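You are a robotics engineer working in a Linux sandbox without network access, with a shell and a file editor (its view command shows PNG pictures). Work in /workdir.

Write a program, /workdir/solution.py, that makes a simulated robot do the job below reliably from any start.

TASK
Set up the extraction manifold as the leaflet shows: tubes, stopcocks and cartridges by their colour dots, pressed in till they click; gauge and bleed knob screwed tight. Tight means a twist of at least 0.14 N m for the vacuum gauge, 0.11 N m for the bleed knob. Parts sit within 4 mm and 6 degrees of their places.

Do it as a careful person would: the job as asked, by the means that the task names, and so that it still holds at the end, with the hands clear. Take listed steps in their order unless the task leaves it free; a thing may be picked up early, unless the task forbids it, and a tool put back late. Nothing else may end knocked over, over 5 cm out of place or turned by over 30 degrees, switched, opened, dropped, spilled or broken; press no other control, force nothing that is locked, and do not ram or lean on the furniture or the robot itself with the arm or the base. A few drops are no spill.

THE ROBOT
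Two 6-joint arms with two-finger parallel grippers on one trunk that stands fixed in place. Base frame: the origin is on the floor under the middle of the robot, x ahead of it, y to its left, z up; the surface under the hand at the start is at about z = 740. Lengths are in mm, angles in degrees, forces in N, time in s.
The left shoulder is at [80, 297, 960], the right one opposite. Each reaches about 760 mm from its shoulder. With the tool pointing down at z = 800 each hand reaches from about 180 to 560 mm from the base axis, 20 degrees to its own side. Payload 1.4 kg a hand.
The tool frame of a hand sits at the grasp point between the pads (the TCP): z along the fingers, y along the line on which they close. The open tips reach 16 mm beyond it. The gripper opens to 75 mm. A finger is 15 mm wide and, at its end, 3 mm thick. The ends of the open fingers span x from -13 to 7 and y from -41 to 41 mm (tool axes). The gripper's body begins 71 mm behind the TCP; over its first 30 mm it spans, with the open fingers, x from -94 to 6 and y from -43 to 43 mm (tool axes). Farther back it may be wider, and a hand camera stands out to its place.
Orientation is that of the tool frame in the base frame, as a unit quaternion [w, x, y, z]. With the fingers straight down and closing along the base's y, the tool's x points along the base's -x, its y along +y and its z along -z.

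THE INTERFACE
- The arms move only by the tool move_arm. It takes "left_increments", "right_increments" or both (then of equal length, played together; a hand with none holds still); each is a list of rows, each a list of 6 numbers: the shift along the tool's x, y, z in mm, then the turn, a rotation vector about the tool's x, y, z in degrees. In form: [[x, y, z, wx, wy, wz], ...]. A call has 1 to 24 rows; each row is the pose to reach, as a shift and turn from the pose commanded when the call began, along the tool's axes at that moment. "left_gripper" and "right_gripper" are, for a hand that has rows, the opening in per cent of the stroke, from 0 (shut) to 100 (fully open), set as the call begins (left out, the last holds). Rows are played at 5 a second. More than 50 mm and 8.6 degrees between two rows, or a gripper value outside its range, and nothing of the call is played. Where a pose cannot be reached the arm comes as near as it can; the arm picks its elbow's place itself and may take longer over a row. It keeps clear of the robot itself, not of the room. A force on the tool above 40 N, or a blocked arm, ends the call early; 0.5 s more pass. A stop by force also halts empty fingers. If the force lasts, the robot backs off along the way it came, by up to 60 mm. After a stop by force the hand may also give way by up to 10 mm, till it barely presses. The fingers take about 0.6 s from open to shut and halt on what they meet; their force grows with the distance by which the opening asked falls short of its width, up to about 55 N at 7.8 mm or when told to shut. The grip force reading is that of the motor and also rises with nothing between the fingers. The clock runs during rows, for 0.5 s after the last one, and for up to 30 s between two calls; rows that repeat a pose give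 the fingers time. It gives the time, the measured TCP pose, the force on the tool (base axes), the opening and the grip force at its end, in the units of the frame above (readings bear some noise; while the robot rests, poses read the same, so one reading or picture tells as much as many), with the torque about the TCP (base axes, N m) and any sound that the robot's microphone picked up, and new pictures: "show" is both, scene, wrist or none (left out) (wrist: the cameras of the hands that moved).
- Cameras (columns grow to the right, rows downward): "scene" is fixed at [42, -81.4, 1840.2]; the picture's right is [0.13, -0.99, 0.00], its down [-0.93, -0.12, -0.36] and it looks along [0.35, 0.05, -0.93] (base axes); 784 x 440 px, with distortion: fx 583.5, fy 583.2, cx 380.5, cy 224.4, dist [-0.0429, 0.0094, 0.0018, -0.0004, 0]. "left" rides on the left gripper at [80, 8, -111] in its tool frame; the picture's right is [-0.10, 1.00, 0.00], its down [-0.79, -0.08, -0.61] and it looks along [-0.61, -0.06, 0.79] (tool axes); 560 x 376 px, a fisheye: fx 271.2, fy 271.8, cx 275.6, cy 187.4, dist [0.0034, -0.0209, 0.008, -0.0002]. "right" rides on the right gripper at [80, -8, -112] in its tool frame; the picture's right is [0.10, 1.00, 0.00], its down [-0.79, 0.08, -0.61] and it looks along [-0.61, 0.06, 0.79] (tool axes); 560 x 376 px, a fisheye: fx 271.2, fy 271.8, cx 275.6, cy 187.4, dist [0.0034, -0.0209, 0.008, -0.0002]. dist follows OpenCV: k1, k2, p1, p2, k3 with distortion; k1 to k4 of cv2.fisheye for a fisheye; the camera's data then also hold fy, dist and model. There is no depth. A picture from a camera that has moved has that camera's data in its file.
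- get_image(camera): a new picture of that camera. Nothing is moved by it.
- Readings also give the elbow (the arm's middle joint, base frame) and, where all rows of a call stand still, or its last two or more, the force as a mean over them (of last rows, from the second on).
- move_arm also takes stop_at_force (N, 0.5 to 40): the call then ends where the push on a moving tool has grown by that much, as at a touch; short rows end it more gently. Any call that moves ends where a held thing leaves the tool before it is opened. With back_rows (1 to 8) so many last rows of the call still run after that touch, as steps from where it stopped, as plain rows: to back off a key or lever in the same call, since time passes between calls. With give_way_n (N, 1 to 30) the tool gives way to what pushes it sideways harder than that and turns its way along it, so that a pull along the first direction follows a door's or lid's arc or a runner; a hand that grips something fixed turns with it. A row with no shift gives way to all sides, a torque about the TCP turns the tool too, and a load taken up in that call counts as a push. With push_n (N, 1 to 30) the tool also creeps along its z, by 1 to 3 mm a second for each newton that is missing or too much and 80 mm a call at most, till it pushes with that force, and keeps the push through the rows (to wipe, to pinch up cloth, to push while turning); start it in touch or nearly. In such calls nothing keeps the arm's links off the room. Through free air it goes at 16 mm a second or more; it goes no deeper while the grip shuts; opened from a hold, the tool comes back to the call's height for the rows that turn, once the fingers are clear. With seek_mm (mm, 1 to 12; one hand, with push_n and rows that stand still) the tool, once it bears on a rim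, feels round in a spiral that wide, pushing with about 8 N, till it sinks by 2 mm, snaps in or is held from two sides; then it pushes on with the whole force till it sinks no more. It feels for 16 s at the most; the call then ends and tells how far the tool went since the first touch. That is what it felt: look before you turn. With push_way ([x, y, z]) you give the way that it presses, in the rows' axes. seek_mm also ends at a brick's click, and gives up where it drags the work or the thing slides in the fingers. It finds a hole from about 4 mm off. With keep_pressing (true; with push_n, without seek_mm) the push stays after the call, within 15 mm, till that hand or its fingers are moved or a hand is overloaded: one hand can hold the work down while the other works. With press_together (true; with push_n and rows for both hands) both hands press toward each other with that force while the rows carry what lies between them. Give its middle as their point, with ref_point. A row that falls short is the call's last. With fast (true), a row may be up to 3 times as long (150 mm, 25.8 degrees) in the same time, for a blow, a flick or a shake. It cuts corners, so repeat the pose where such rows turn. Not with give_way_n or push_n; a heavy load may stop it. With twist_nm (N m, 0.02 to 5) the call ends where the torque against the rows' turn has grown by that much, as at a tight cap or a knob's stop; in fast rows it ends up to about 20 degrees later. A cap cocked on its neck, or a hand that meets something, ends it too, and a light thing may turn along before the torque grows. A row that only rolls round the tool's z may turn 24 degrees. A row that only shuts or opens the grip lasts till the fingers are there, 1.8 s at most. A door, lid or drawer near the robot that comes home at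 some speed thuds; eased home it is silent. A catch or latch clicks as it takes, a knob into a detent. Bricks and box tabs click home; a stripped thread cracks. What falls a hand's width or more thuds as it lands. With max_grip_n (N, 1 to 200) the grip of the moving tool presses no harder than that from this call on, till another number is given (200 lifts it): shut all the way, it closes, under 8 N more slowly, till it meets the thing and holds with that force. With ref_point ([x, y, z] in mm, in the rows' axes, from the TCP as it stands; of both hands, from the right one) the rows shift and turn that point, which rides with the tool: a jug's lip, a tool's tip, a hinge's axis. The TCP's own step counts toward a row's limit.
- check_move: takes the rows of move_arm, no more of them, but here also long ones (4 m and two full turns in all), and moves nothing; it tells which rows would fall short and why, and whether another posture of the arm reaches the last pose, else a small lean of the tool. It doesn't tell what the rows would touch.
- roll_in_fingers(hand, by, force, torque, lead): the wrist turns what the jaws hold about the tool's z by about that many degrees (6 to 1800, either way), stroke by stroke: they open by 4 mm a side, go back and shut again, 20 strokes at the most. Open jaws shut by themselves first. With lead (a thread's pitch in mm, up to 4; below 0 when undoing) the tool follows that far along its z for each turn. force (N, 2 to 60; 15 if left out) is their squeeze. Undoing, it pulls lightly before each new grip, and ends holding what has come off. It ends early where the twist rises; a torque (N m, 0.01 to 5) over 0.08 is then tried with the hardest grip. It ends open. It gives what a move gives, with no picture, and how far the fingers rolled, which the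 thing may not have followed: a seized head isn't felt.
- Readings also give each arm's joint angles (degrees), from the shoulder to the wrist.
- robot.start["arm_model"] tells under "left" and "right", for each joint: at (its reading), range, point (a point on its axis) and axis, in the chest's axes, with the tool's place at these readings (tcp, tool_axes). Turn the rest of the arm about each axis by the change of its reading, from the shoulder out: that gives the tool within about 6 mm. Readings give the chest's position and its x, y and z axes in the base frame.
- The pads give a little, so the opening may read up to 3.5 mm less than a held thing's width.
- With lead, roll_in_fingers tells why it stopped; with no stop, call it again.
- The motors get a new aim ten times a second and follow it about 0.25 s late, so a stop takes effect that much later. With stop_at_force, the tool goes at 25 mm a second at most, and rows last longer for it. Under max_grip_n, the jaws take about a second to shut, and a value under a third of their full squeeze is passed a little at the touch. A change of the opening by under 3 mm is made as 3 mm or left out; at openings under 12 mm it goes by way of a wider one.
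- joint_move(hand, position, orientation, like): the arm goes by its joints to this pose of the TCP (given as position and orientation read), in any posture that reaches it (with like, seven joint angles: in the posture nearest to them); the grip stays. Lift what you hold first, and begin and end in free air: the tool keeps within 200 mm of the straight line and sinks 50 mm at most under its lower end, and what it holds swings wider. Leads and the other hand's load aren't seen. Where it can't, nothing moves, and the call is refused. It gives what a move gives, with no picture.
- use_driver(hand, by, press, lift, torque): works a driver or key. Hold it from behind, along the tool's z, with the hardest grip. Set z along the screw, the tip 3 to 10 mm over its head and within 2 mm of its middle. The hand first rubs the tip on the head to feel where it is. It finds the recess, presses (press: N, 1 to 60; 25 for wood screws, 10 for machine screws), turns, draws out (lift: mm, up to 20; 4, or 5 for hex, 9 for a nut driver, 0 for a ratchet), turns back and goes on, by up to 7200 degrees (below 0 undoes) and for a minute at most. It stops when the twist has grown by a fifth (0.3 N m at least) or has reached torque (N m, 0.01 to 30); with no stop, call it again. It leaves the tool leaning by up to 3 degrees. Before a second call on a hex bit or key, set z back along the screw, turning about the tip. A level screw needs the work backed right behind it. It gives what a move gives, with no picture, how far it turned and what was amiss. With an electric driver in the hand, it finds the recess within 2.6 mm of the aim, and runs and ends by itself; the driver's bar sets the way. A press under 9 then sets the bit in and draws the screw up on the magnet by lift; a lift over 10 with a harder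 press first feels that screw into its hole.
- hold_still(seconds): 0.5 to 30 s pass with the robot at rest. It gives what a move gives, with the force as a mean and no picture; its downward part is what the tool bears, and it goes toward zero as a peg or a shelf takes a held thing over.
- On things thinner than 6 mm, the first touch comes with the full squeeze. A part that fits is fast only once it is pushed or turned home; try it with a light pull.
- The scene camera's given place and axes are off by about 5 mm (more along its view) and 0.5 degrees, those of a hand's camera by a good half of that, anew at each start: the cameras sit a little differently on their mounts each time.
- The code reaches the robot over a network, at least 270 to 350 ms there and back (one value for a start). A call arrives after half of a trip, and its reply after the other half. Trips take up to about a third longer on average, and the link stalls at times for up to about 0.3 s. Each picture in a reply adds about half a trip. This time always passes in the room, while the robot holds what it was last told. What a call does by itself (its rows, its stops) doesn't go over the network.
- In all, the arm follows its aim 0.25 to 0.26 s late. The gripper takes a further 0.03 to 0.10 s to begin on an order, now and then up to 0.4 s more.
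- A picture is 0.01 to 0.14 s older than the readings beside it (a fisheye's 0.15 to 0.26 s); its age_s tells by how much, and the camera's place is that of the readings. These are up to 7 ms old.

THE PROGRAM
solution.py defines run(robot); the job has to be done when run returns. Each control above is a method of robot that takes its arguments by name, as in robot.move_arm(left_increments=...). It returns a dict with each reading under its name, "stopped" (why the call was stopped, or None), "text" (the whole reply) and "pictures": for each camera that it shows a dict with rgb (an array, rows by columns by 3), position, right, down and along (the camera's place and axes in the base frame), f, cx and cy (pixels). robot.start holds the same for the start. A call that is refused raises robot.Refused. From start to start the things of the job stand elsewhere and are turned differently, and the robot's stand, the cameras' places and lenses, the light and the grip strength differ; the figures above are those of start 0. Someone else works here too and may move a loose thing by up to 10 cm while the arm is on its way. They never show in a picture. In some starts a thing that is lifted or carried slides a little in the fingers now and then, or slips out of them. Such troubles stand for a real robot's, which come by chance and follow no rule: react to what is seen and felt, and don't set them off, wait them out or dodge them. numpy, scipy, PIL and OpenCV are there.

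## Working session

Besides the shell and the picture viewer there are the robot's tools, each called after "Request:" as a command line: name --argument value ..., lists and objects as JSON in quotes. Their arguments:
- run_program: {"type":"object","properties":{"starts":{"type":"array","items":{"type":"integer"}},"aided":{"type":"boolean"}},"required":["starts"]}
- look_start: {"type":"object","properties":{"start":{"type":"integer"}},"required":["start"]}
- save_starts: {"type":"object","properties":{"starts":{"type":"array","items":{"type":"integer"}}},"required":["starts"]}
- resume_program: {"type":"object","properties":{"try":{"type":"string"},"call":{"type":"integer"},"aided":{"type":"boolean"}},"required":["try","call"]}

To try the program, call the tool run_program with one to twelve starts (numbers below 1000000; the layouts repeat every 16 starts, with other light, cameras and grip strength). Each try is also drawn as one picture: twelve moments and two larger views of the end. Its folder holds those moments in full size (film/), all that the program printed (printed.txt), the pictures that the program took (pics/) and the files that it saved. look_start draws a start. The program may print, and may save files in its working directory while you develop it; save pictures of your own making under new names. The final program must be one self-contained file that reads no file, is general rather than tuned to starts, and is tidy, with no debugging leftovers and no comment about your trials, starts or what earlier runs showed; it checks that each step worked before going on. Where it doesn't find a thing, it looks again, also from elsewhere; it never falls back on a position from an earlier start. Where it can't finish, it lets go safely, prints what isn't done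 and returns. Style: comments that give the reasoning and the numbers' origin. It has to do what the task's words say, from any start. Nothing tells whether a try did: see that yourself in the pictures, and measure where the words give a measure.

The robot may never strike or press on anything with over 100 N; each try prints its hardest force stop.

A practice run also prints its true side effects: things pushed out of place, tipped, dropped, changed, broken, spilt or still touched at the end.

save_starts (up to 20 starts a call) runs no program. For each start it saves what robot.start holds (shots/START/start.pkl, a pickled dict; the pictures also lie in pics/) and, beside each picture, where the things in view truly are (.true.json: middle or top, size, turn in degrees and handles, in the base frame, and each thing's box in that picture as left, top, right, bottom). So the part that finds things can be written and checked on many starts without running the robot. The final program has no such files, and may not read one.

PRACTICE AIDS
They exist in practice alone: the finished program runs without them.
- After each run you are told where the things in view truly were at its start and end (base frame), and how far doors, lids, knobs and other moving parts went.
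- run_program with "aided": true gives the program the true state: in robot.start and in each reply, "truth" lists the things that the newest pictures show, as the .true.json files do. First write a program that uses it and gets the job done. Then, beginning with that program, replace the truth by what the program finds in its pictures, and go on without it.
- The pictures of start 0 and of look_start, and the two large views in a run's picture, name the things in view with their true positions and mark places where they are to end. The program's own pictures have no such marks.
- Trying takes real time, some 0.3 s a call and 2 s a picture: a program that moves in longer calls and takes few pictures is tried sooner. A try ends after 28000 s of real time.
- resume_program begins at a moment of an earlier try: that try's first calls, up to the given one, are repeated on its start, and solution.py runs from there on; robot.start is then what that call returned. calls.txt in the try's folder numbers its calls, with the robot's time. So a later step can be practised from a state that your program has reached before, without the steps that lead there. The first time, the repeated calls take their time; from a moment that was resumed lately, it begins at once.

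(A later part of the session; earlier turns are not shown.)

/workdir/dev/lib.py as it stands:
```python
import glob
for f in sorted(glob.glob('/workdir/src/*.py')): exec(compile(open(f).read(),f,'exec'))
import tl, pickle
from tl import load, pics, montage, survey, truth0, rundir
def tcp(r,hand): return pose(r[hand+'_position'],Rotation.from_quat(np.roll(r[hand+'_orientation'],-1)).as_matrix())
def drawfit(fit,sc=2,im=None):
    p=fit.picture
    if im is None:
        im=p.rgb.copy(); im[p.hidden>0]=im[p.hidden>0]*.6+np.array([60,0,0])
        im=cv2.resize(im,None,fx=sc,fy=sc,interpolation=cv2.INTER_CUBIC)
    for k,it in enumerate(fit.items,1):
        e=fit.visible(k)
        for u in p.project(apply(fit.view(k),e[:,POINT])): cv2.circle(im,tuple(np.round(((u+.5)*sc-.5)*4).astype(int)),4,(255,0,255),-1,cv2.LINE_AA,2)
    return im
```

```bash
cd /workdir; cat src/h_scout.py
```

```text
# ---------------------------------------------------------------- finding things

# The large things, and how well each tells the camera's pose.
LANDMARKS = {'tank': 1.0, 'tray': 1.0, 'rack': 1.0, 'lid': 1.2, 'stand': 0.3, 'leaflet': 0.2}
# The merit that a thing in good view reaches and that other things taken for it do not.
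CONVINCING = dict(tank=110, tray=150, rack=105, lid=135, stand=68, leaflet=52,
                  gauge=34, knob=22, cartridge=18, tube=18, stopcock=20, plug=16)
# The survey: rings round the shoulder (radius, lean) and the first joint's angles on each. At 990
# the hand is over all but the leaflet, which stands beyond the outer ring.
TOUR = ((210, 0, (-45, 5, 55)), (310, 5, (45, 15, -15, -45)), (400, 22, (-25, 5, 35)))
PARKED = np.array([-50, *TUCKED])


class Sighting:
    """A place at which a view seems to show a thing."""

    def __init__(self, thing, view, fit, start):
        self.view, self.fit, self.start = view, fit, start
        self.share, self.count = fit.last['share'], fit.last['count']
        # An edge that is found counts for it, one that is missing a little less against it.
        self.merit = self.count * (1.6 - 0.6 / self.share)
        self.pose = nudged(start, fit.change(1))
        self.middle = apply(self.pose, thing.edges[:, POINT].mean(0))
        eye = apply(inverse(self.pose), view.camera()[:3, 3])
        for surface, colour, merit, cost in COATS.get(thing.kind, ()):
            points = surface[facing(surface, eye), POINT]
            seen = apply(inverse(view.camera()) @ self.pose, points[~screened(points, eye, Solids(thing.solids(pose())))])
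            pixels = fit.picture.project(seen[fit.picture.shows(seen)])
            if len(pixels) > 2:
                self.merit += (merit + cost) * fit.picture.is_colour(pixels, colour or thing.colour).mean() - cost
        # Small things roll off large ones, whose dots and parts are what is most often mistaken for them.
        if thing.kind in RESTS and Solids(thing.solids(start)).low[:, 2].min() > BENCH + 12:
            self.merit -= CONVINCING[thing.kind] / 3
        # Between two poses of one thing, missing edges weigh more; and one askew has more freedom to fit.
        self.rank = self.merit * self.share ** 2 * (1 if thing.rests(start) else 0.75)


class Scout:
    """Moves the arms through free air and keeps the world up to date from their pictures."""

    def __init__(self, robot):
        self.world = World()
        self.belief = Belief(self.world)
        self.arms = {hand: Arm(robot, hand, self.belief) for hand in HANDS}

    def offer(self, fit, edges, at, spread, screens, least):
        origin = pose(at[:3, 3])
        return fit.add(moved(inverse(origin) @ at, edges), origin, spread, screens=screens, least=least)

    def match(self, view, focus=()):
        """Fit the known things to a view and learn from it. Gives the fit and the things seen."""
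        world, belief, hand = self.world, self.belief, view.arm.hand
        belief.arrive(hand, view.joints)
        picture, tool, camera = view.picture(), view.tool(), inverse(view.camera())
        fit = Fit(picture, tool, view.arm.mount, 1.3 * belief.spread(hand, view.joints))
        screens = world.screens(more=view.load.solids(tool @ view.hold, False) if view.load else ())
        shown = {}
        for thing in world.placed():
            points = apply(camera @ thing.pose, thing.edges[:, POINT])
            if thing.seat is None and (thing in focus or thing.kind not in RESTS):
                shown[thing] = (picture.shows(points) & (np.linalg.norm(points, axis=1) < 600)).mean()
        seen = {}
        # Large things in full view come first: they are hard to mistake, and narrow the search.
        for thing in sorted(shown, key=lambda t: -shown[t] * LANDMARKS.get(t.kind, 0)):
            if shown[thing] > 0.2:
                belief.loosen(thing, np.array([0.2, 0.2, 0, 0, 0, 0.1]) * (thing is not world.tank))
                spread = 1.3 * belief.spread(thing) + (0.4, 0.4, 0.2, 0.1, 0.1, 0.3)
                # The gauge's steel mirrors the bench, so half of its outline may not show. What sits in the tank cannot be far.
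                least = 0.43 if thing is world.gauge else 0.5 if thing.done else 0.58
                number = self.offer(fit, world.edges(thing, focus), thing.pose, spread, screens, least)
                if number:
                    seen[thing], thing.missed = number, 0
                elif thing.kind in LANDMARKS and fit.last['share'] < 0.4 and fit.last['shown'] > 0.7 * CONVINCING[thing.kind]:
                    thing.missed += 1
        if seen:
            belief.learn(hand, view.joints, fit, seen)
        if view.load:
            self.match_load(view, picture)
        return fit, seen

    def match_load(self, view, picture):
        """See how a thing lies in the hand: between flat pads it can slide, swing about the closing line and roll.

        A large slide is only believed if it explains the picture clearly better than a small one.
        """
        arm, thing, grasp, best, least = view.arm, view.load, view.arm.grasp, None, 0
        pads = spun(1, heading(grasp[[2, 0], 2]), (0, 0, 8))
        edges, roll = moved(inverse(pads) @ grasp, thing.edges), 4 if thing.kind == 'stopcock' else 0.7
        # Anything may lie behind a held thing, so its pale parts can as well be the darker side of an edge.
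        edges[edges[:, TINT].min(1) > 0, EITHER] = 1
        screens = self.world.screens(more=thing.solids(view.tool() @ grasp, False))
        # A thing that was gripped askew may or may not have squared itself to the pads.
        askew = 1 + 35 * abs(grasp[1, 2])
        for spread, share in (((1.2, 0.5, 0.7, askew, 2.5, roll), 0.4), ((4, 0.5, 4, askew, 8, roll), 0.52)):
            fit = Fit(picture, view.tool(), arm.mount, [0] * 6)
            if fit.add(edges, pads, spread, True, screens, share, view.gap) and fit.last['count'] > least:
                best, arm.hold = fit, fit.pose(1) @ inverse(pads) @ grasp
                arm.grasp = arm.hold if least else grasp
            least = 1.25 * fit.last['count'] + 4
        return best

    def sight(self, view, thing, start):
        """Match a thing near a pose in one view. Gives a sighting, or None."""
        world, fit = self.world, Fit(view.picture(), view.tool(), view.arm.mount, [0.1] * 3 + [0.01] * 3)
        # What the camera's pose may be off by shows as a thing that floats or leans.
        doubt = self.belief.spread(view.arm.hand, view.joints) + 3 * (not thing.rests(start))
        spread = [4, 4, 2 + doubt[:3].max(), *[0.5 + doubt[3:].max()] * 2, 8 if thing.kind in RESTS else 2.5]
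        screens = world.screens([thing] + world.riders(thing), thing.solids(start, False))
        return self.offer(fit, world.edges(thing), start, spread, screens, 0.38) and Sighting(thing, view, fit, start)

    def scan(self, view, thing, area=AREA):
        """Search a view for a thing. Gives sightings, the best first."""
        world, picture, camera = self.world, view.picture(), view.camera()
        others = [s for t in world.placed([thing] + world.riders(thing)) for s in t.solids(clear=t is not world.tank)]
        taken, edges, ground, starts = Solids(others), world.edges(thing), world.ground(area, thing), []
        dotted = thing in (world.rack, world.lid)
        for rest in RESTS.get(thing.kind, [pose()]) + (PROPPED.get(thing.kind, []) if thing.astray else []):
            if thing.kind in RESTS:
                headings = [0] if abs(rest[2, 2]) > 0.9 else range(0, 360, 9)
            else:
                headings = range(-135, -45, 2) if thing is world.leaflet else range(0, 360, 4)
            # The gauge shows either its dial or its stem, so each gets candidates of its own.
            for marks in zip(thing.marks()) if thing is world.gauge else [thing.marks()[::1 + dotted]]:
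                starts += candidates(picture, camera, edges, marks, rest, ground, taken, headings)
        if dotted and thing.astray:
            starts += candidates_askew(picture, camera, edges, thing.marks())
        sightings = list(filter(None, (self.sight(view, thing, start) for start in starts)))
        # Two things cannot be in one place.
        if thing.kind in VALVE_HOLES and sightings:
            points = skin(others)[:, :3]
            sightings = [s for s in sightings if Solids(thing.solids(s.pose)).distance(points, 0).min() > -6]
        return sorted(sightings, key=lambda sighting: -sighting.rank)

    def accept(self, thing, sighting):
        view, flat = sighting.view, thing.rests(sighting.start)
        self.world.put(thing, sighting.start)
        thing.seat, thing.astray = None, False
        self.belief.loosen(thing, (40, 40, 0.3, 0.1, 0.1, 10) if flat else (40, 40, 10, 5, 5, 10), kept=0)
        self.belief.arrive(view.arm.hand, view.joints)
        self.belief.learn(view.arm.hand, view.joints, sighting.fit, {thing: 1})
        thing.depth = 0.0 if flat else self.world.sunk(thing)

    def settle(self, thing, site, spin):
        """Note that a thing now stands at a site. The rack and the lid have play in the tank, so they stay their own."""
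        self.world.put(thing, site.place() @ spin)
        thing.seat, thing.depth, thing.astray = None if thing.kind in LANDMARKS else site.seat, site.depth, False
        self.belief.loosen(thing, (1.2, 1.2, 1, 0.1, 0.1, 0.4) if site.seat else (3, 3, 0.3, 0.1, 0.1, 3), kept=0)

    def travel(self, arm, end, opening=None):
        """Move an arm to a posture or a pose, after the other one has got out of the way."""
        for other in self.arms.values():
            if other is not arm and np.abs(other.joints - PARKED).max() > 10 and end is not PARKED:
                self.travel(other, PARKED)
        end = posture(arm.hand, end) if end.ndim == 2 else end
        opening = None if arm.load else opening
        load = (skin(arm.load.solids(arm.hold)), harm_of_a_fall(self.world, arm.load, arm.hold)) if arm.load else ()
        way = find_way(arm.hand, posture(arm.hand, arm.place()), end, arm.gap, self.world.obstacles(), opening, *load)
        arm.refuge = 0.0
        for k, joints in enumerate(way[1:], 2):
            arm.swing(joints, opening=opening if k == len(way) else None)
        arm.refuge = arm.place()[2, 3]

    def tour(self, move):
        """Pictures of the whole bench from both hands."""
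        views = []
        for arm in (self.arms['right'], self.arms['left']):
            for radius, lean, swings in TOUR:
                for swing in swings:
                    joints = posture(arm.hand, tool_pose(shoulder(arm.hand) + (radius, 0, 30), 0, lean))
                    move(arm, np.r_[swing, joints[1:]], opening=STROKE)
                    views.append(arm.view())
            move(arm, PARKED)
        return views

    def look_at(self, point, skip=0):
        """Point a hand at a spot from close by; `skip` passes over the views that were best."""
        options, solids, screens = [], self.world.obstacles(more=self.world.fallen()), self.world.screens()
        glass = Solids(self.world.tank.solids() if self.world.tank.pose is not None else [])
        for hand, aside, lean, distance in itertools.product(HANDS, range(-90, 91, 30), (0, 20, 40), (100, 150, 220)):
            T = tool_pose(point, heading(point - shoulder(hand)) + aside, lean) @ pose((0, 0, -distance))
            joints, eye = posture(hand, T), apply(T, self.arms[hand].mount[:3, 3])
            if leeway(joints).min() > 5 and clearance(hand, joints, STROKE, solids) > 20:
                hidden = [screened(point[None], eye, some, 0, 25)[0] for some in (screens, glass)]
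                options.append((strain(joints) + distance / 25 + abs(lean - 25) / 15 + 20 * hidden[0] + 3 * hidden[1], hand, T, eye))
        chosen = []
        for _, hand, T, eye in sorted(options, key=lambda option: option[0]):
            if all(angle_between(eye - point, other - point) > 18 for _, _, other in chosen):
                chosen.append((hand, T, eye))
        if len(chosen) <= skip:
            raise Trouble('no hand can look there')
        hand, T, _ = chosen[skip]
        self.travel(self.arms[hand], T, STROKE)
        return self.arms[hand].view()

    def inspect(self, thing, point, radius):
        """Look for a thing round a spot from close by, and take it into the world if it is there.

        From one side a small thing can look the same in two poses, so unless one pose stands out,
        there are more views and each pose is judged by all of them.
        """
        area = [(max(middle - radius, low), min(middle + radius, high)) for middle, (low, high) in zip(point, AREA)]
        point = np.array([*point[:2], BENCH + (20 if thing.kind in RESTS else 80)])
        views, starts, need = [], [], CONVINCING[thing.kind]
        for skip in range(4 if thing.astray else 3):
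            try:
                views.append(self.look_at(point, skip))
            except Trouble:
                continue
            self.match(views[-1])
            starts += [sighting.start for sighting in self.scan(views[-1], thing, area)[:6]]
            rows = [list(filter(None, (self.sight(view, thing, start) for view in views))) for start in starts]
            rows = [(sum(s.rank for s in row), sum(sorted(s.merit for s in row)[-2:]), max(row, key=lambda s: s.rank)) for row in rows if row]
            rank, merit, best = max(rows, key=lambda row: row[0], default=(0, 0, None))
            if merit > need / 2:
                point = best.middle
                plain = best.share > 0.78 and all(other < 0.6 * rank or max(apart(s.pose, best.pose)) < 20 for other, _, s in rows)
                if merit > (1 if plain else 1.4) * need and (plain or len(views) > 1):
                    self.accept(thing, best)
                    for view in views:
                        self.match(view, [thing])
                    return True
            elif skip and not thing.astray:
                break
        return False

    def search(self, thing, views):
        """Find a thing in the views of a tour: whatever looks like it gets a closer look."""
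        doubtful, tried = [], []

        def holds(sighting):
            if any(np.linalg.norm(sighting.middle - other) < 25 for other in tried):
                return False
            tried.append(sighting.middle)
            return self.inspect(thing, sighting.middle, 50 if thing.kind in RESTS else 170)

        def support(sighting):
            return sum(s.merit ** 2 for s in doubtful if np.linalg.norm(s.middle - sighting.middle) < 12)

        for view in views:
            for sighting in self.scan(view, thing)[:2]:
                if sighting.merit >= 0.8 * CONVINCING[thing.kind] and sighting.share > 0.75 and holds(sighting):
                    return
                doubtful.append(sighting)
        if not any(len(tried) < 8 and holds(sighting) for sighting in sorted(doubtful, key=support, reverse=True)):
            raise Impasse(f'the {thing.name} is not to be seen')

    def confirm(self, arm, thing):
        """Check from the hand's picture that a thing, or the one that it stands in, has not been moved."""
        loose = thing if thing.seat is None else thing.seat
        seen = self.match(arm.view(), [thing])[1]
        if not (loose in seen or loose.depth or loose.vouched):
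            before, loose.astray = loose.pose, True
            self.relocate(loose)
            # Found at the same place, it is only hard to see from here.
            loose.vouched = apart(before, loose.pose)[0] < 6
            raise Trouble(f'the {loose.name} was not seen where it had been')

    def stands_in(self, site):
        """Whether a picture shows the site's thing standing there; if so it is noted, turned as it is seen."""
        thing = site.thing
        fit = self.match(self.look_at(site.own.high.max(0) * EZ + site.at[:3, 3] * (1, 1, 0)))[0]
        screens = self.world.screens(more=thing.solids(site.place(), False))
        number = self.offer(fit, thing.edges, site.place(), (1, 1, 2, 2, 2, 12 if thing.kind in RESTS else 2), screens, 0.6)
        if number:
            self.settle(thing, site, spun(2, fit.change(number)[5]))
        return bool(number)

    def relocate(self, thing, sites=()):
        """Find a thing again: in a hole that it may have dropped into, near its last place, or anywhere."""
        middle = apply(thing.pose, thing.edges[:, POINT].mean(0))
        for arm in self.arms.values():
            arm.withdraw()
        for site in sites:
            if site.seat and np.hypot(*(thing.pose - site.at)[:2, 3]) < 15 and self.stands_in(site):
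                return
        if not self.inspect(thing, middle, 140 if thing.kind in RESTS else 250):
            views = self.tour(self.travel)
            for view in views:
                self.match(view)
            self.search(thing, views)

    def catch_up(self):
        """Find large things again that two pictures in a row should have shown: someone may have moved them."""
        for thing in self.world.placed():
            if thing.missed > 1 and not thing.depth and thing is not self.world.leaflet:
                self.inspect(thing, thing.pose[:3, 3], 250)
                # If it is only hard to see, this is not to happen after every other picture.
                thing.missed = -6

    def read_tray(self, views):
        """Tell by their bands' colours which parts stand in which holes of the tray."""
        world = self.world
        holes = [(kind, world.tray.pose @ pose((x, y, z))) for kind, (y, z, _) in TRAY_ROWS.items() for x in TRAY_X]
        screens = world.screens(more=[s for kind, T in holes for s in Thing(kind).solids(T)])
        votes, counts = np.zeros((len(holes), len(COLOURS))), np.full(len(holes), 1e-6)
        for view in views:
            picture, camera = view.picture(), view.camera()
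            for k, (kind, T) in enumerate(holes):
                radius, low, high = BANDS[kind]
                toward = heading(camera[:3, 3] - T[:3, 3])
                band = np.array([T[:3, 3] + turn(2, toward + side) @ (radius, 0, z)
                                 for side in (-35, 0, 35) for z in np.linspace(low + 2, high - 2, 4)])
                seen = apply(inverse(camera), band[~screened(band, camera[:3, 3], screens)])
                seen = seen[picture.shows(seen) & (np.linalg.norm(seen, axis=1) < 450)]
                votes[k] += [picture.is_colour(picture.project(seen), colour).sum() for colour in COLOURS]
                counts[k] += len(seen)
        shares = votes / counts[:, None]
        for row, kind in enumerate(TRAY_ROWS):
            table = shares[6 * row:6 * row + 6].T
            for part, colour, hole in zip(world.parts[kind], *linear_sum_assignment(-table)):
                part.paint(COLOURS[colour])
                if table[colour, hole] > 0.3:
                    part.pose, part.seat = holes[6 * row + hole][1], world.tray
        world.plug.pose, world.plug.seat = holes[12 + shares[12:].max(1).argmin()][1], world.tray
        for part in world.riders(world.tray):
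            part.depth = TRAY_TOP - (part.pose - world.tray.pose)[2, 3]
        world.stocked = True

    def survey(self):
        world = self.world
        self.arms['left'].swing(PARKED)
        views = self.tour(lambda arm, joints, **options: arm.swing(joints, **options))
        for arm in self.arms.values():
            arm.calibrate([view for view in views if view.arm is arm])
        large, best = [getattr(world, kind) for kind in LANDMARKS], {}
        for view in views:
            self.match(view)
            for thing in large:
                for sighting in self.scan(view, thing)[:1] if thing.pose is None else ():
                    if sighting.merit >= CONVINCING[thing.kind] and sighting.share > 0.8:
                        self.accept(thing, sighting)
                    elif thing not in best or sighting.merit > best[thing].merit:
                        best[thing] = sighting
        if world.leaflet.pose is None and world.leaflet in best:
            self.accept(world.leaflet, best[world.leaflet])
        for view in views:
            self.match(view)
        for thing in large:
            if thing.pose is None:
                self.search(thing, views)
        close = self.look_at(apply(world.tray.pose, (0, -10, 100)))
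        self.match(close)
        self.read_tray(views + [close])
        for thing in world.things:
            if thing.pose is None:
                self.search(thing, views)
        world.mark_borders()
```

```bash
cd /workdir; cat src/i_hands.py src/j_job.py
```

```text
# ---------------------------------------------------------------- taking and placing

# Where to try next if a part misses its hole: across and along the closing line. Across comes
# first, as only that way can a part have shifted between the pads.
ASIDE = ((0, 0), (0, 0), (1.5, 0), (-1.5, 0), (0, 1.5), (0, -1.5), (3, 0), (-3, 0), (4.5, 0), (-4.5, 0))


class Handler(Scout):
    """Takes things and puts them down, each time aiming from a picture taken just before."""

    def lower(self, arm, T, step):
        """Go down to a pose or till something bears; friction can fake a light touch, so it is tried twice."""
        for force in (6, 11):
            if arm.line(T, step, stop_at_force=force) or arm.place()[2, 3] < T[2, 3] + 6.5:
                return

    def approach(self, arm, site, frame_, opening):
        """Bring the open fingers round a thing."""
        thing = site.thing

        def at(height):
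            return raised(thing.pose @ frame_, height)

        self.travel(arm, at(site.hover(frame_)), opening)
        self.confirm(arm, thing)
        if max(apart(site.at, thing.pose)) > 6:
            raise Trouble(f'the {thing.name} is not quite where it seemed')
        if site.hover(frame_) > 36:
            arm.line(at(site.hover(frame_) - 9), 4)
        arm.line(at(18), 6)
        if thing.seat is None:
            self.confirm(arm, thing)
        self.lower(arm, at(0), 4)
        if apart(arm.place(), at(0))[0] > 7:
            thing.astray = thing.seat is None
            raise Trouble(f'the fingers do not get round the {thing.name}')

    def seize(self, arm, site, number):
        thing, table = site.thing, site.table
        frame_, width, span = table.frame[number], table.width[number], table.span[number]
        opening = site.opening(arm.hand, frame_, span)
        self.approach(arm, site, frame_, opening)
        # The pads bring a thing into the middle and square it to themselves; the rest of a miss stays.
        miss = to_row(inverse(arm.place()) @ thing.pose @ frame_) * (1, 0, 1, 0, 1, 0)
        arm.grip(0, max_grip_n=200)
        if not width - PAD_GIVE < arm.gap < span + 2.5:
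            thing.astray = thing.seat is None or arm.gap < width
            arm.grip(opening)
            raise Trouble(f'the fingers missed the {thing.name}')
        if thing is self.world.lid:
            frame_ = table.frame[table.key == table.key[number]][0]
        arm.take(thing, from_row(miss) @ inverse(frame_), width, span)

    def put(self, arm, site):
        """Set the held thing into a site and let go of it."""
        thing, planned, spin = arm.load, None, None

        def at(height):
            return raised(site.place() @ spin @ inverse(arm.hold), height)

        for across, along in ASIDE:
            # A thing that has slid far in the fingers needs another pose of the hand.
            for _ in range(2):
                if planned is None or max(apart(planned, arm.hold)) > 6:
                    planned, (cost, spin) = arm.hold, site.spin_for(arm.hand, arm.hold, arm.span)
                    if np.isinf(cost):
                        raise Trouble(f'the {thing.name} lies badly in the hand')
                    self.travel(arm, at(site.lift))
                    if site.seat is self.world.tray or site.seat and thing.kind in VALVE_HOLES:
                        self.confirm(arm, site.seat)
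                    else:
                        self.match(arm.view())
            arm.line(at(site.depth + 12), 3.5)
            self.match(arm.view())
            closing = unit(at(0)[:3, 1] * (1, 1, 0))
            aside = across * np.cross(closing, EZ) + along * closing
            aim = pose(aside) @ at(0)
            # Near full stretch a small turn of the tool is a large one of the elbow, which overshoots.
            if site.seat is self.world.lid and apart(aim, arm.place())[1] < 2.5:
                aim = pose(aside - self.offset(arm, site)) @ arm.place()
            # Short steps use up the joints' friction before the part meets the rim.
            for height in (5.5, 3, 2.5, 2):
                arm.line(raised(aim, site.depth + height), 2, stop_at_force=8)
                if height < 4 and np.hypot(*(self.offset(arm, site) - aside)[:2]) < 0.6:
                    break
            if site.seat is self.world.lid:
                arm.line(raised(aim, site.depth - 4), 1.5)
                seated = self.click_home(arm, site)
            else:
                self.lower(arm, raised(aim, -4), 2 if site.depth < 30 else 4.5)
                seated = self.offset(arm, site)[2] < max(3.5, site.depth / 6)
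            if seated:
                if site.seat is self.world.tank and thing.kind in VALVE_HOLES:
                    arm.press(8)
                self.release(arm, site, spin)
                return
            arm.line(raised(arm.place(), site.depth + 14 - self.offset(arm, site)[2]), 5, trust=0)
        raise Trouble(f'the {thing.name} does not go in')

    def offset(self, arm, site):
        """How far the foot of the thing in the hand is from its place."""
        return (arm.place() @ arm.hold - site.place())[:3, 3]

    def click_home(self, arm, site):
        """Press a part into its socket till it snaps. False if it has missed the socket.

        One that is in but does not snap stays there: pulling it out would lift the lid.
        """
        part, rim = arm.load, site.depth - 2.5
        # The fits take up to 25 N, and friction in the joints eats some 6 N of what is asked.
        for most in (32, 41):
            # A cartridge is tight from the start; the other parts drop most of the way.
            part.done = arm.press(most, np.inf if part.kind == 'cartridge' else site.place()[2, 3] + rim)
            offset = self.offset(arm, site)
            if part.done or np.hypot(*offset[:2]) > 4.5 or not -4 < offset[2] < rim:
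                return part.done
        return True

    def release(self, arm, site, spin):
        thing = arm.load
        frame_ = spin @ inverse(arm.hold)
        arm.relax()
        if site.seat is None:
            site.local = pose(self.offset(arm, site) * (1, 1, 0)) @ site.local
        arm.load = thing.holder = None
        self.settle(thing, site, spin)
        arm.grip(site.opening(arm.hand, frame_, arm.span))
        arm.line(raised(arm.place(), site.hover(frame_)))

    def set_down(self, arm):
        """Get rid of a held thing where it can be taken anew: in a free hole, or else on the bench."""
        thing = arm.load
        for find in (free_holes, free_spots):
            sites = find(self.world, thing)
            costs = [site.spin_for(arm.hand, arm.hold, arm.span)[0] for site in sites]
            for k in np.argsort(costs)[:2]:
                if arm.load and np.isfinite(costs[k]):
                    with contextlib.suppress(Trouble):
                        self.put(arm, sites[k])
        if arm.load:
            self.let_go(arm)

    def let_go(self, arm):
        """Lower a held thing, leaning as it does, onto the most open spot in reach."""
        thing, room, now = arm.load, bench_room(self.world, arm.load), pose(axes=arm.place()[:3, :3])
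        points = skin(thing.solids(now @ arm.hold))[:, :3]
        height = BENCH + 30 - min(points[:, 2].min(), -12)
        spots = [spun(2, swing, shoulder(arm.hand) * (1, 1, 0)) @ spun(2, yaw, (radius, 0, height))
                 for swing in range(-72, 73, 8) for radius in (280, 350, 420) for yaw in range(0, 360, 20)]
        spot = min(spots, key=lambda T: strain(posture(arm.hand, T @ now)) + 600 / max(room(apply(T, points)).min(), 1))
        self.travel(arm, spot @ now)
        self.lower(arm, raised(spot @ now, -36), 3)
        arm.relax()
        arm.lose()
        arm.grip(STROKE)
        arm.withdraw()

    def fetch(self, site):
        """Get a small thing out of an awkward place with any pinch, and put it where it can be taken properly."""
        hand, frame_, opening = rough_grip(site)
        arm, thing = self.arms[hand], site.thing
        self.approach(arm, site, frame_, opening)
        arm.grip(0, max_grip_n=25)
        if arm.gap < 3:
            thing.astray = True
            arm.grip(opening)
            raise Trouble(f'the fingers missed the {thing.name}')
        # It may still turn between the pads, so only nearly shut fingers mean that it is lost.
        arm.take(thing, inverse(frame_), PAD_GIVE + 3, opening)
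        arm.withdraw()
        self.let_go(arm)

    def drag(self, site):
        """Pull the lid along the bench toward where it can be lifted."""
        pull = best_drag(self.world, site)
        if pull is None:
            raise Impasse('the lid is out of reach')
        hand, frame_, hook, shift = pull
        arm, opening = self.arms[hand], 60 if hook else 32
        self.approach(arm, site, frame_, opening)
        if not hook:
            arm.grip(0, max_grip_n=30)
        # The soft wrist is set against the lid's friction of about 2 N, and a hook is kept down.
        start, force = arm.place(), 2 * unit(shift) - 1.0 * hook * EZ
        count = int(np.linalg.norm(shift) / 7) + 1
        arm.follow([straining(hand, pose(shift * k / count) @ start, force * min(1, k / 3), 16 * EZ)
                    for k in range(1, count + 1)], 0, stop_at_force=18)
        arm.relax()
        self.world.put(site.thing, pose((arm.place() - start)[:3, 3] * (1, 1, 0)) @ site.thing.pose)
        site.thing.astray = True
        arm.grip(opening)
        arm.withdraw()

    def recover(self, thing, sites):
        """Get back to empty hands and a known place for the thing."""
        for arm in self.arms.values():
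            arm.withdraw()
            if arm.load:
                self.set_down(arm)
        self.catch_up()
        if thing.astray:
            self.relocate(thing, sites)

    def bring(self, thing, goals):
        """Carry a thing to one of the sites that `goals` gives, with as many stops and new tries as it needs."""
        sites, reason = goals(), 'it takes too many stops'
        for _ in range(10):
            try:
                self.recover(thing, sites)
                local = thing.pose if thing.seat is None else inverse(thing.seat.pose) @ thing.pose
                start, ends = Site(self.world, thing, thing.seat, local, thing.depth), goals()
                if not ends:
                    return
                leg = route(self.world, start, ends)
                if leg:
                    hand, number, end = leg
                    arm, sites = self.arms[hand], [start, end]
                    self.seize(arm, start, number)
                    arm.line(raised(arm.place(), start.lift))
                    self.put(arm, end)
                    if end in ends:
                        return
                    # A stopcock that was held by its corners may have turned, so it is looked at again.
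                    thing.astray = thing.kind == 'stopcock' and not start.table.firm[number]
                elif thing is self.world.lid and start.own.high[:, 2].max() < BENCH + LID_TOP + 5:
                    self.drag(start)
                elif thing.kind in RESTS and thing.seat is None:
                    self.fetch(start)
                else:
                    raise Impasse(f'no hand can bring the {thing.name} to its place')
            except Impasse:
                raise
            except Trouble as trouble:
                reason = trouble
                self.world.mishaps += [arm.place() for arm in self.arms.values()]
        raise Impasse(f'gave up on the {thing.name}: {reason}')


# ---------------------------------------------------------------- the job

# Valve parts: how deep they drop before the thread takes, how deep they end, the pitch, and a
# grip that slips at about 0.35 N m. So the fingers act as a torque wrench, at twice what is asked.
THREADS = {'gauge': (4.5, 8.5, 1.25, 24), 'knob': (0, 6.5, 1.1, 26)}
# The twist that counts as tight, over what the joints' friction takes: 0.14 N m and three times the
# noise of a mean of two readings.
TIGHT = 0.195


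class Job(Handler):
    """The steps of the leaflet."""

    def __init__(self, robot):
        super().__init__(robot)
        self.reasons = {}

    def fit(self, thing, seat, place, depth):
        def goals():
            there = thing.seat is seat and not thing.astray and apart(thing.pose, seat.pose @ pose(place))[0] < 10
            return [] if there else [Site(self.world, thing, seat, pose(place), depth)]

        self.bring(thing, goals)

    def fit_valve(self, thing):
        tank, depth = self.world.tank, THREADS[thing.kind][0]
        place = *VALVE_HOLES[thing.kind], BLOCK_TOP - depth
        self.fit(thing, tank, place, depth)
        for _ in range(3):
            self.screw(thing)
            if thing.done:
                return
            self.put(thing.holder, Site(self.world, thing, tank, pose(place), depth))
        raise Trouble(f'the thread of the {thing.name} does not take')

    def screw(self, thing):
        """Turn a valve part clockwise, stroke by stroke, till the fingers slip on it.

        After the first turn it gets a light pull; if the thread has not taken, it stays in the hand.
        """
        world, (first, last, pitch, squeeze) = self.world, THREADS[thing.kind]
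        hole = pose((*VALVE_HOLES[thing.kind], BLOCK_TOP))
        hand, frame_, angle = best_stroke(Site(world, thing, world.tank, raised(hole, -last)))
        arm, width = self.arms[hand], ROUND_GRIPS[thing.kind][0]
        angles, opening = np.linspace(0, angle, int(angle / 7.5) + 2), width + 2 * SLACK
        site = Site(world, thing, world.tank, raised(hole, -thing.depth))
        thing.pose = site.at

        def at(angle_, depth):
            return world.tank.pose @ raised(hole, -min(depth, last)) @ spun(2, -angle_) @ frame_

        # The arm's error changes along the stroke, so its far end gets a picture too.
        self.travel(arm, at(angle, thing.depth - site.hover(frame_)), opening)
        self.match(arm.view())
        self.approach(arm, site, frame_, opening)
        twists, length = [0.0] * 3, round(360 * (last - first) / pitch)
        for turned in range(round(360 * (thing.depth - first) / pitch), length + 4 * 360, angle):
            # In the first turn the hand runs ahead of the thread, which presses the part into it.
            depth, lead = first + pitch * turned / 360, pitch / 360 + (turned < 360) / angle
            arm.follow([at(a, depth + lead * a) for a in angles[1:]], 0.5, True, opening=0, max_grip_n=squeeze)
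            twists.append(arm.torque[2])
            if abs(arm.gap - width) > PAD_GIVE:
                arm.relax()
                arm.grip(opening)
                world.mishaps.append(arm.place())
                thing.astray = turned < 360
                raise Trouble(f'the fingers slipped off the {thing.name}')
            if turned < 360 <= turned + angle and not self.holds_fast(arm):
                arm.take(thing, inverse(frame_), width, width)
                arm.withdraw()
                return
            arm.follow([at(a, depth + pitch * angle / 360) for a in angles[-2::-1]], 0, True, opening=opening)
            # No stroke more than needed: at about 0.5 N m the tank begins to turn on the bench.
            thing.done = np.mean(twists[-2:]) > np.clip(np.median(twists), 0, 0.08) + TIGHT
            if turned >= 360:
                thing.depth = last if thing.done else min(depth, last)
                thing.pose = world.tank.pose @ raised(hole, -thing.depth)
            if thing.done:
                arm.withdraw()
                self.belief.loosen(world.tank, (1.5, 1.5, 0, 0, 0, 1))
                self.confirm(arm, thing)
                return
            # Past the thread's length, a weak twist means that the fingers slip too soon.
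            if turned > length + 180:
                squeeze = min(1.1 * squeeze, 45)
        raise Impasse(f'the {thing.name} does not get tight')

    def holds_fast(self, arm):
        start = arm.place()
        arm.line(raised(start, 9), 1.5, stop_at_force=7)
        if (arm.place() - start)[2, 3] > 5.5:
            return False
        arm.line(start, 2, trust=0)
        return True

    def fit_into_tank(self, thing, height):
        """The rack and the lid: a picture has to show them in place."""
        tank = self.world.tank
        self.fit(thing, tank, (0, 0, height), TANK_RIM - height)
        arm = min(self.arms.values(), key=lambda some: apart(some.place(), tank.pose)[0])
        for skip in range(3):
            if thing in self.match(self.look_at(apply(tank.pose, (0, 0, 140)), skip) if skip else arm.view())[1]:
                if max(apart(thing.pose, raised(tank.pose, height))) < 4:
                    thing.done = True
                    return
        raise Trouble(f'the {thing.name} does not sit right')

    def fit_tube(self, tube):
        self.fit(tube, self.world.rack, (PORTS[tube.colour], 0, 4), RACK_TOP - 4)
        tube.done = True

    def stand_up(self, part):
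        """A lying part goes into the tray first, while the lid is not yet in the way."""
        with contextlib.suppress(Trouble):
            self.bring(part, lambda: [] if part.seat else free_holes(self.world, part))

    def fit_on_lid(self, part):
        """Stopcocks and the plug go 7 mm into the lid, cartridges 8 mm into the stopcocks."""
        lid, x = self.world.lid, PORTS[part.colour or 'grey']
        height, depth = (LID_TOP + 20, 8) if part.kind == 'cartridge' else (LID_TOP - 7, 7)
        if part.kind == 'cartridge' and not any(t.kind == 'stopcock' and t.colour == part.colour for t in self.world.riders(lid)):
            raise Impasse(f'the {part.name} has no stopcock to go on')
        if part.seat is lid and not part.astray:
            self.press_again(part)
        else:
            self.fit(part, lid, (x, 0, height), depth)
        if not part.done:
            raise Trouble(f'the {part.name} was not heard to click')

    def press_again(self, part):
        """Press a part that stands in its socket, with the grip that suits that place best."""
        site = Site(self.world, part, part.seat, inverse(part.seat.pose) @ part.pose, part.depth)
        cost, hand, number = transfer(site, site)
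        if np.isinf(cost):
            raise Impasse(f'no hand gets at the {part.name}')
        arm, frame_ = self.arms[hand], site.table.frame[number]
        self.seize(arm, site, number)
        self.click_home(arm, site)
        self.release(arm, site, frame_ @ arm.hold)

    def attempt(self, step, things):
        """Do a step for each of the things; one that fails is tried again after the others."""
        for _ in range(3):
            for thing in things:
                if not thing.done:
                    try:
                        step(thing)
                    except Trouble as trouble:
                        self.reasons[thing] = trouble
        return all(thing.done for thing in things)

    def assemble(self):
        world = self.world
        # From the far port to the near one, so that nothing is carried over parts that stand already.
        tubes, cartridges, stopcocks = (sorted(world.parts[kind], key=lambda t: -PORTS[t.colour]) for kind in TRAY_ROWS)
        self.attempt(self.fit_valve, [world.gauge, world.knob])
        if self.attempt(lambda rack: self.fit_into_tank(rack, TANK_FLOOR), [world.rack]) and self.attempt(self.fit_tube, tubes):
            for cartridge in cartridges:
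                self.stand_up(cartridge)
            if self.attempt(lambda lid: self.fit_into_tank(lid, LID_HEIGHT), [world.lid]):
                self.attempt(self.fit_on_lid, [world.plug] + stopcocks)
                self.attempt(self.fit_on_lid, cartridges)

    def finish(self):
        """Empty hands, out of the way, and a word on what is left."""
        for arm in self.arms.values():
            with contextlib.suppress(Trouble):
                arm.withdraw()
                if arm.load:
                    self.set_down(arm)
                self.travel(arm, PARKED)
        world = self.world
        for thing in world.things:
            if not thing.done and thing not in (world.tank, world.tray, world.stand, world.leaflet):
                print(f'Not done: the {thing.name} ({self.reasons.get(thing, "an earlier step failed")}).')


def run(robot):
    job = Job(robot)
    try:
        job.survey()
        job.assemble()
    except Exception as trouble:
        # Whatever has gone wrong, the hands are still to be emptied and the rest is to be reported.
        print(f'Stopped: {trouble}.')
    job.finish()
```

```bash
cd /workdir/dev; cat harness.py; cat x9.py; cat mk.sh; cat ck.py; export OMP_NUM_THREADS=1; (timeout 560 python dry.py 0 1 2 3 4 5 6 7 > o1.txt 2>&1 &) ; timeout 560 python dry.py 8 9 10 11 12 13 14 15 > o2.txt 2>&1; sleep 20; tail -n 30 o1.txt | cut -c1-200; tail -n 30 o2.txt | cut -c1-200
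```

```text
# ================================================================ development only
import pickle, time, sys, re, os, traceback, glob
np.set_printoptions(precision=1,suppress=True,linewidth=220)
class Log:
    def __init__(s,r,n=0):
        s.r=r; s.start=r.start; s.Refused=r.Refused; s.f=open('log.pkl','wb'); s.n=n; s.put('start',{},r.start); s.truth={}
    def put(s,name,kw,out):
        o=out
        if isinstance(out,dict):
            o=dict(out)
            if 'pictures' in o: o['pictures']={c:{k:(cv2.imencode('.png',v)[1].tobytes() if k=='rgb' else v) for k,v in p.items()} for c,p in o['pictures'].items()}
        pickle.dump((s.n,name,kw,o),s.f); s.f.flush(); s.n+=1
    def __getattr__(s,name):
        def call(**kw):
            if time.time()-T0>MAXS: raise Enough()
            try: out=getattr(s.r,name)(**kw)
            except s.r.Refused as e:
                s.put(name,kw,{'refused':str(e)}); raise
            s.put(name,kw,out); s.last=out
            for t in out.get('truth') or []: s.truth[t['name']]=t
            return out
        return call
LOG=None; T0=time.time(); OUT=None
def say(*a):
    print(f'[{LOG.n-1} {time.time()-T0:.0f}s]',*a,file=OUT,flush=True)
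def drawfit(fit,sc=2,im=None):
    p=fit.picture; im=cv2.resize(p.rgb,None,fx=sc,fy=sc,interpolation=cv2.INTER_CUBIC) if im is None else im
    for k,it in enumerate(fit.items,1):
        for u in p.project(apply(fit.view(k),fit.visible(k)[:,POINT])): cv2.circle(im,tuple(np.round(((u+.5)*sc-.5)*4).astype(int)),4,(0,255,0) if it['held'] else (255,0,255),-1,cv2.LINE_AA,2)
    return im
HELD=[None]
_ml=Scout.match_load
def match_load(self,view,picture):
    HELD[0]=_ml(self,view,picture); return HELD[0]
Scout.match_load=match_load
_match=Scout.match
def match(self,view,*a,**k):
    before=view.tool(); arm=view.arm; HELD[0]=None; g=arm.grasp
    fit,seen=_match(self,view,*a,**k); h=HELD[0]
    say('look',arm.hand[0],'d',to_row(inverse(before)@view.tool()),'sp',self.belief.spread(arm.hand,view.joints)[:3],' '.join(f"{t.name.replace(' ','_')}:{fit.items[n-1]['count']}/{fit.items[n-1]['share']*100:.0f}" for t,n in seen.items()),*(['HELD',h.change(1),h.last['count'],round(h.last['share'],2)] if h else ['HELD?'] if view.load else []))
    if view.n==LOG.n-1:
        im=drawfit(fit); im=drawfit(h,im=im) if h else im
        cv2.imwrite(f'f{view.n:04d}.jpg',im[::-1,::-1,::-1],[1,85])
        with open('looks.pkl','ab') as f: pickle.dump(dict(n=view.n,hand=arm.hand,before=before,tool=view.tool(),mount=arm.mount,gap=view.gap,grasp=g,hold=arm.hold,load=view.load and view.load.name,spread=self.belief.spread(arm.hand,view.joints),things={t.name:(t.pose,t.seat and t.seat.name,t.depth) for t in self.world.placed()}),f)
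    return fit,seen
Scout.match=match
_ti=Trouble.__init__
def ti(s,m):
    say('TROUBLE',m); Exception.__init__(s,m); TROUBLES[0]+=1
    if TROUBLES[0]>MAXT: raise Enough()
Trouble.__init__=ti
def traced(cls,name,fmt):
    f=getattr(cls,name)
    def g(self,*a,**k):
        say('>>',name,fmt(self,*a,**k)); return f(self,*a,**k)
    setattr(cls,name,g)
sitename=lambda s: f"{s.thing.name}@{s.seat.name if s.seat else 'bench'}{s.local[:3,3]}"
traced(Handler,'seize',lambda s,arm,site,n: f"{sitename(site)} {arm.hand} lean{site.table.lean[n]:.0f} tilt{site.table.tilt[n]:.0f} h{site.table.height[n]:.0f}")
traced(Handler,'put',lambda s,arm,site: sitename(site))
traced(Handler,'release',lambda s,arm,site,spin: f"off {s.offset(arm,site)} tilt {angle_between((arm.place()@arm.hold)[:3,2],site.at[:3,2]):.1f}")
traced(Handler,'drag',lambda s,site: sitename(site))
traced(Scout,'relocate',lambda s,t,*a: t.name)
traced(Scout,'inspect',lambda s,t,p,r: f'{t.name} {p[:2]} missed {t.missed}')
traced(Job,'screw',lambda s,t: t.name)
_off=Handler.offset
def offset(s,arm,site):
    r=_off(s,arm,site); say('offset',r); return r
Handler.offset=offset
_vi=View.__init__
def vi(self,*a): _vi(self,*a); self.n=LOG.n-1
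View.__init__=vi
_accept=Scout.accept
def accept(self,thing,s):
    _accept(self,thing,s); say('found',thing.name,'in',s.view.n,s.count,round(s.share,2),thing.pose[:3,3],thing.pose[:3,2],round(heading(thing.pose[:,0]),1))
Scout.accept=accept
_scan=Scout.scan
def scan(self,view,thing,*a):
    r=_scan(self,view,thing,*a)
    if r and (a or thing.kind in RESTS): say('scan',thing.name,view.n,' '.join(f'{s.merit:.0f}/{s.share*100:.0f}@{s.middle[0]:.0f},{s.middle[1]:.0f}^{s.pose[2,2]:.1f}' for s in r[:3]))
    return r
Scout.scan=scan
_play=Arm.play
def play(self,rows,opening=None,**o):
    r0=self.read; a0=self.aim; ok=_play(self,rows,opening,**o); want=a0@from_row(np.array(rows[-1],float))
    extra=[l[:150] for l in self.text.split('\n') if not re.match(r'(left|right)_|time|chest|stops so|(left|right) joints allow|truth',l)]
    say(self.hand[0],len(rows),'d',self.read[:3,3]-r0[:3,3],'err',self.read[:3,3]-want[:3,3],round(apart(self.read,want)[1],1),'at',self.place()[:3,3],'F',self.force,'T',np.round(self.torque*100).astype(int),'gap',self.gap,{**o,**({} if opening is None else {'open':round(float(opening),1)})} or '',*extra)
    return ok
Arm.play=play
class Pk(pickle.Pickler):
    def persistent_id(s,o):
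        if isinstance(o,Log): return 'LOG'
        if isinstance(o,type) and globals().get(o.__name__) is o and o.__module__==Scout.__module__: return o.__name__
class Un(pickle.Unpickler):
    def persistent_load(s,n): return LOG if n=='LOG' else globals()[n]
def checkpoint(job,tag=''):
    with open(f's{LOG.n-1:04d}.pkl','wb') as f: Pk(f).dump(job)
    say('CHECKPOINT',tag)
def stepped(name):
    f=getattr(Job,name)
    def g(self,thing,*a,**k):
        checkpoint(self,f'{name} {thing.name}'); return f(self,thing,*a,**k)
    setattr(Job,name,g)
for name in ('fit_valve','fit_into_tank','fit_tube','fit_on_lid','screw'): stepped(name)
def begin(robot,resume=None):
    global LOG,OUT
    OUT=open('trace.txt','w')
    if resume and robot.start['time']>0:
        LOG=Log(robot,resume[1]); job=Un(open(glob.glob(f'/workdir/runs/{resume[0]}*/s{resume[1]:04d}.pkl')[0],'rb')).load()
        for t in job.world.things: t.paint(t.colour)
        return LOG,job
    LOG=Log(robot); return LOG,None
class Enough(Exception): pass
def run(robot):
    robot,job=begin(robot,RESUME)
    try:
        try:
            if job is None:
                job=Job(robot); job.survey()
            body(job)
        except Trouble as trouble:
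            print(f'Stopped: {trouble}.')
        job.finish()
    except Enough: print("cut off by the harness")
    except Exception: print(traceback.format_exc()[-500:])
    print(f'calls {LOG.n} real {time.time()-T0:.0f}s cpu {time.process_time():.0f}s troubles {TROUBLES[0]}')
def body(job): job.assemble()
RESUME=None; MAXT=99; MAXS=1e9; TROUBLES=[0]
MAXT=14; MAXS=5400
#!/bin/bash
cd /workdir; cat src/*.py dev/harness.py dev/$1 > solution.py; python -m py_compile solution.py && rm -rf __pycache__
# load a checkpoint's world offline
from dry import *
import glob,pickle
class Un(pickle.Unpickler):
    def persistent_load(s,n): return None if n=='LOG' else globals()[n]
def ckpt(run,call):
    fs=sorted(glob.glob(f"/workdir/runs/{run.replace('_','_start')}/s0*.pkl")+glob.glob(f"/workdir/runs/{run.replace('_','_start')}/s1*.pkl")); f=[f for f in fs if int(f[-8:-4])>=call][0]
    job=Un(open(f,'rb')).load()
    for t in job.world.things: t.paint(t.colour)
    return job
def dry_of(run,call):
    o=ckpt(run,call); j=Dry.__new__(Dry); j.world=o.world; j.belief=Belief(j.world); j.arms={h:FA(h,j.belief) for h in HANDS}; j.reasons={}; return j
0 gau:r25h30 <2l z65 0s> screw:r100@40 kno:r25h22 <2l z62 0s> screw:r140@40 | rac:r20 <3l z160 0s> | tub:l40 <4l z155 3s> tub:r35 <3l z205 2s> tub:l40 <3l z155 2s> tub:l25 <4l z165 1s> tub:l15 <2l z17
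1 gau:r40h30 <4l z100 0s> screw:l50@-10 kno:r30h22 <4l z97 0s> screw:l40@0 | rac:r15 <3l z158 0s> | tub:l30 <4l z155 2s> tub:r25 <6l z155 1s> tub:l35 <3l z155 1s> tub:r20 <3l z165 1s> tub:l15 <2l z280
2 gau:r15h37 <4l z84 0s> screw:l90@40 kno:r-15h22 <2l z62 0s> screw:r130@40 | rac:r20 <2l z162 0s> | tub:l40 <5l z155 3s> tub:r55 <7l z155 2s> tub:l45 <5l z155 2s> tub:l30 <4l z155 1s> tub:l40 <4l z32
3 gau:r45t-10h30(24) <5l z153 1s> screw:r100@40 kno:r25h22 <2l z62 0s> screw:r140@40 | rac:r-5>bench[ 430. -405.]^1 <2l z65 0s> rac:r25 <3l z148 0s> | tub:l35>rack <3l z155 2s> tub:r25 <3l z197 0s> tu
4 gau:l40h30 <2l z82 0s> screw:l100@40 kno:r35h22 <3l z87 0s> screw:r130@40 | rac:r35 <3l z161 0s> | tub:l30 <3l z288 2s> tub:r65(16) <4l z197 2s> tub:l35 <4l z179 2s> tub:l20 <5l z158 1s> tub:l20 <3l
5 gau:l40h30 <5l z82 0s> screw:r60@-30 kno:r35h22 <4l z98 0s> screw:l40@0 | rac:r15 <3l z157 0s> | tub:l30 <6l z289 2s> tub:r60 <5l z225 1s> tub:l35 <5l z155 2s> tub:l20 <3l z188 1s> tub:l15 <4l z149 
6 gau:r-95h30>bench[280.  44.]^0 <2l z56 0s> gau:l65h30 <3l z82 0s> screw:r100@40 kno:l35h22 <1l z62 0s> screw:r140@40 | rac:r15 <3l z162 0s> | tub:r50 <4l z295 1s> tub:r40 <5l z205 1s> tub:l55 <3l z1
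7 gau:r20h30 <3l z82 0s> screw:l40@-10 kno:l30h22 <1l z62 0s> screw:l40@40 | rac:r15 <2l z162 0s> | tub:l35 <3l z155 2s> tub:r25 <6l z156 2s> tub:l35 <3l z155 1s> tub:r20 <4l z155 1s> tub:l15 <3l z155
8 gau:r20h30 <1l z57 0s> screw:r100@40 kno:r-130h18(15)>bench[320. -18.]^0 <3l z59 0s> kno:r55h22 <2l z90 0s> screw:r140@40 | rac:r25 <3l z162 1s> | tub:r60 <5l z154 2s> tub:r45 <3l z208 2s> tub:l45>r
9 gau:r30t10h30 <5l z86 0s> screw:r100@40 kno:r45h22 <2l z62 0s> screw:r140@40 | rac:r25 <3l z146 0s> | tub:r40 <3l z205 1s> tub:r40 <4l z165 1s> tub:l50 <3l z155 1s> tub:r20 <3l z213 1s> tub:r35 <3l 
10 gau:l30h30 <2l z57 0s> screw:l100@40 kno:l30h22 <2l z62 0s> screw:r130@40 | rac:r40 <4l z162 0s> | tub:l40 <5l z155 3s> tub:l20>tray <4l z115 0s> tub:r55 <3l z205 2s> tub:l55 <3l z205 3s> tub:l30 <
11 gau:r25h30 <2l z57 0s> screw:r100@40 kno:r25h22 <2l z87 0s> screw:r140@40 | rac:r40 <2l z162 0s> | tub:l45 <4l z205 2s> tub:r65(18) <3l z205 2s> tub:l50 <3l z205 2s> tub:l30 <4l z165 1s> tub:l40 <3
12 gau:r25h30 <3l z57 0s> screw:r100@40 kno:r140h18>bench[284.  12.]^0 <4l z65 0s> kno:l50h22 <3l z87 1s> screw:r140@40 | rac:r20 <3l z165 0s> | tub:l45 <4l z155 2s> tub:r50 <3l z295 1s> tub:l40 <5l z
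13 gau:l20h30 <2l z57 0s> screw:l90@40 kno:r25h22 <2l z90 0s> screw:r120@40 | rac:r40 <4l z160 0s> | tub:l20 <3l z155 2s> tub:l10 <3l z181 1s> tub:l25 <4l z190 2s> tub:l20 <3l z165 1s> tub:l10 <2l z27
14 gau:r30h30 <2l z57 0s> screw:r100@40 kno:r50h22 <3l z86 0s> screw:r140@40 | rac:r25 <2l z146 0s> | tub:l45 <4l z205 2s> tub:r55 <4l z302 1s> tub:l45 <6l z157 2s> tub:l30 <4l z165 1s> tub:l25 <4l z3
15 gau:r0h30 <2l z65 0s> screw:r30@-10 kno:r-5h22 <2l z97 0s> screw:l30@40 | rac:r10 <3l z154 0s> | tub:r25 <3l z155 1s> tub:r5 <2l z227 3s> tub:l35 <3l z155 1s> tub:r20 <3l z155 1s> tub:r20 <2l z155 
```

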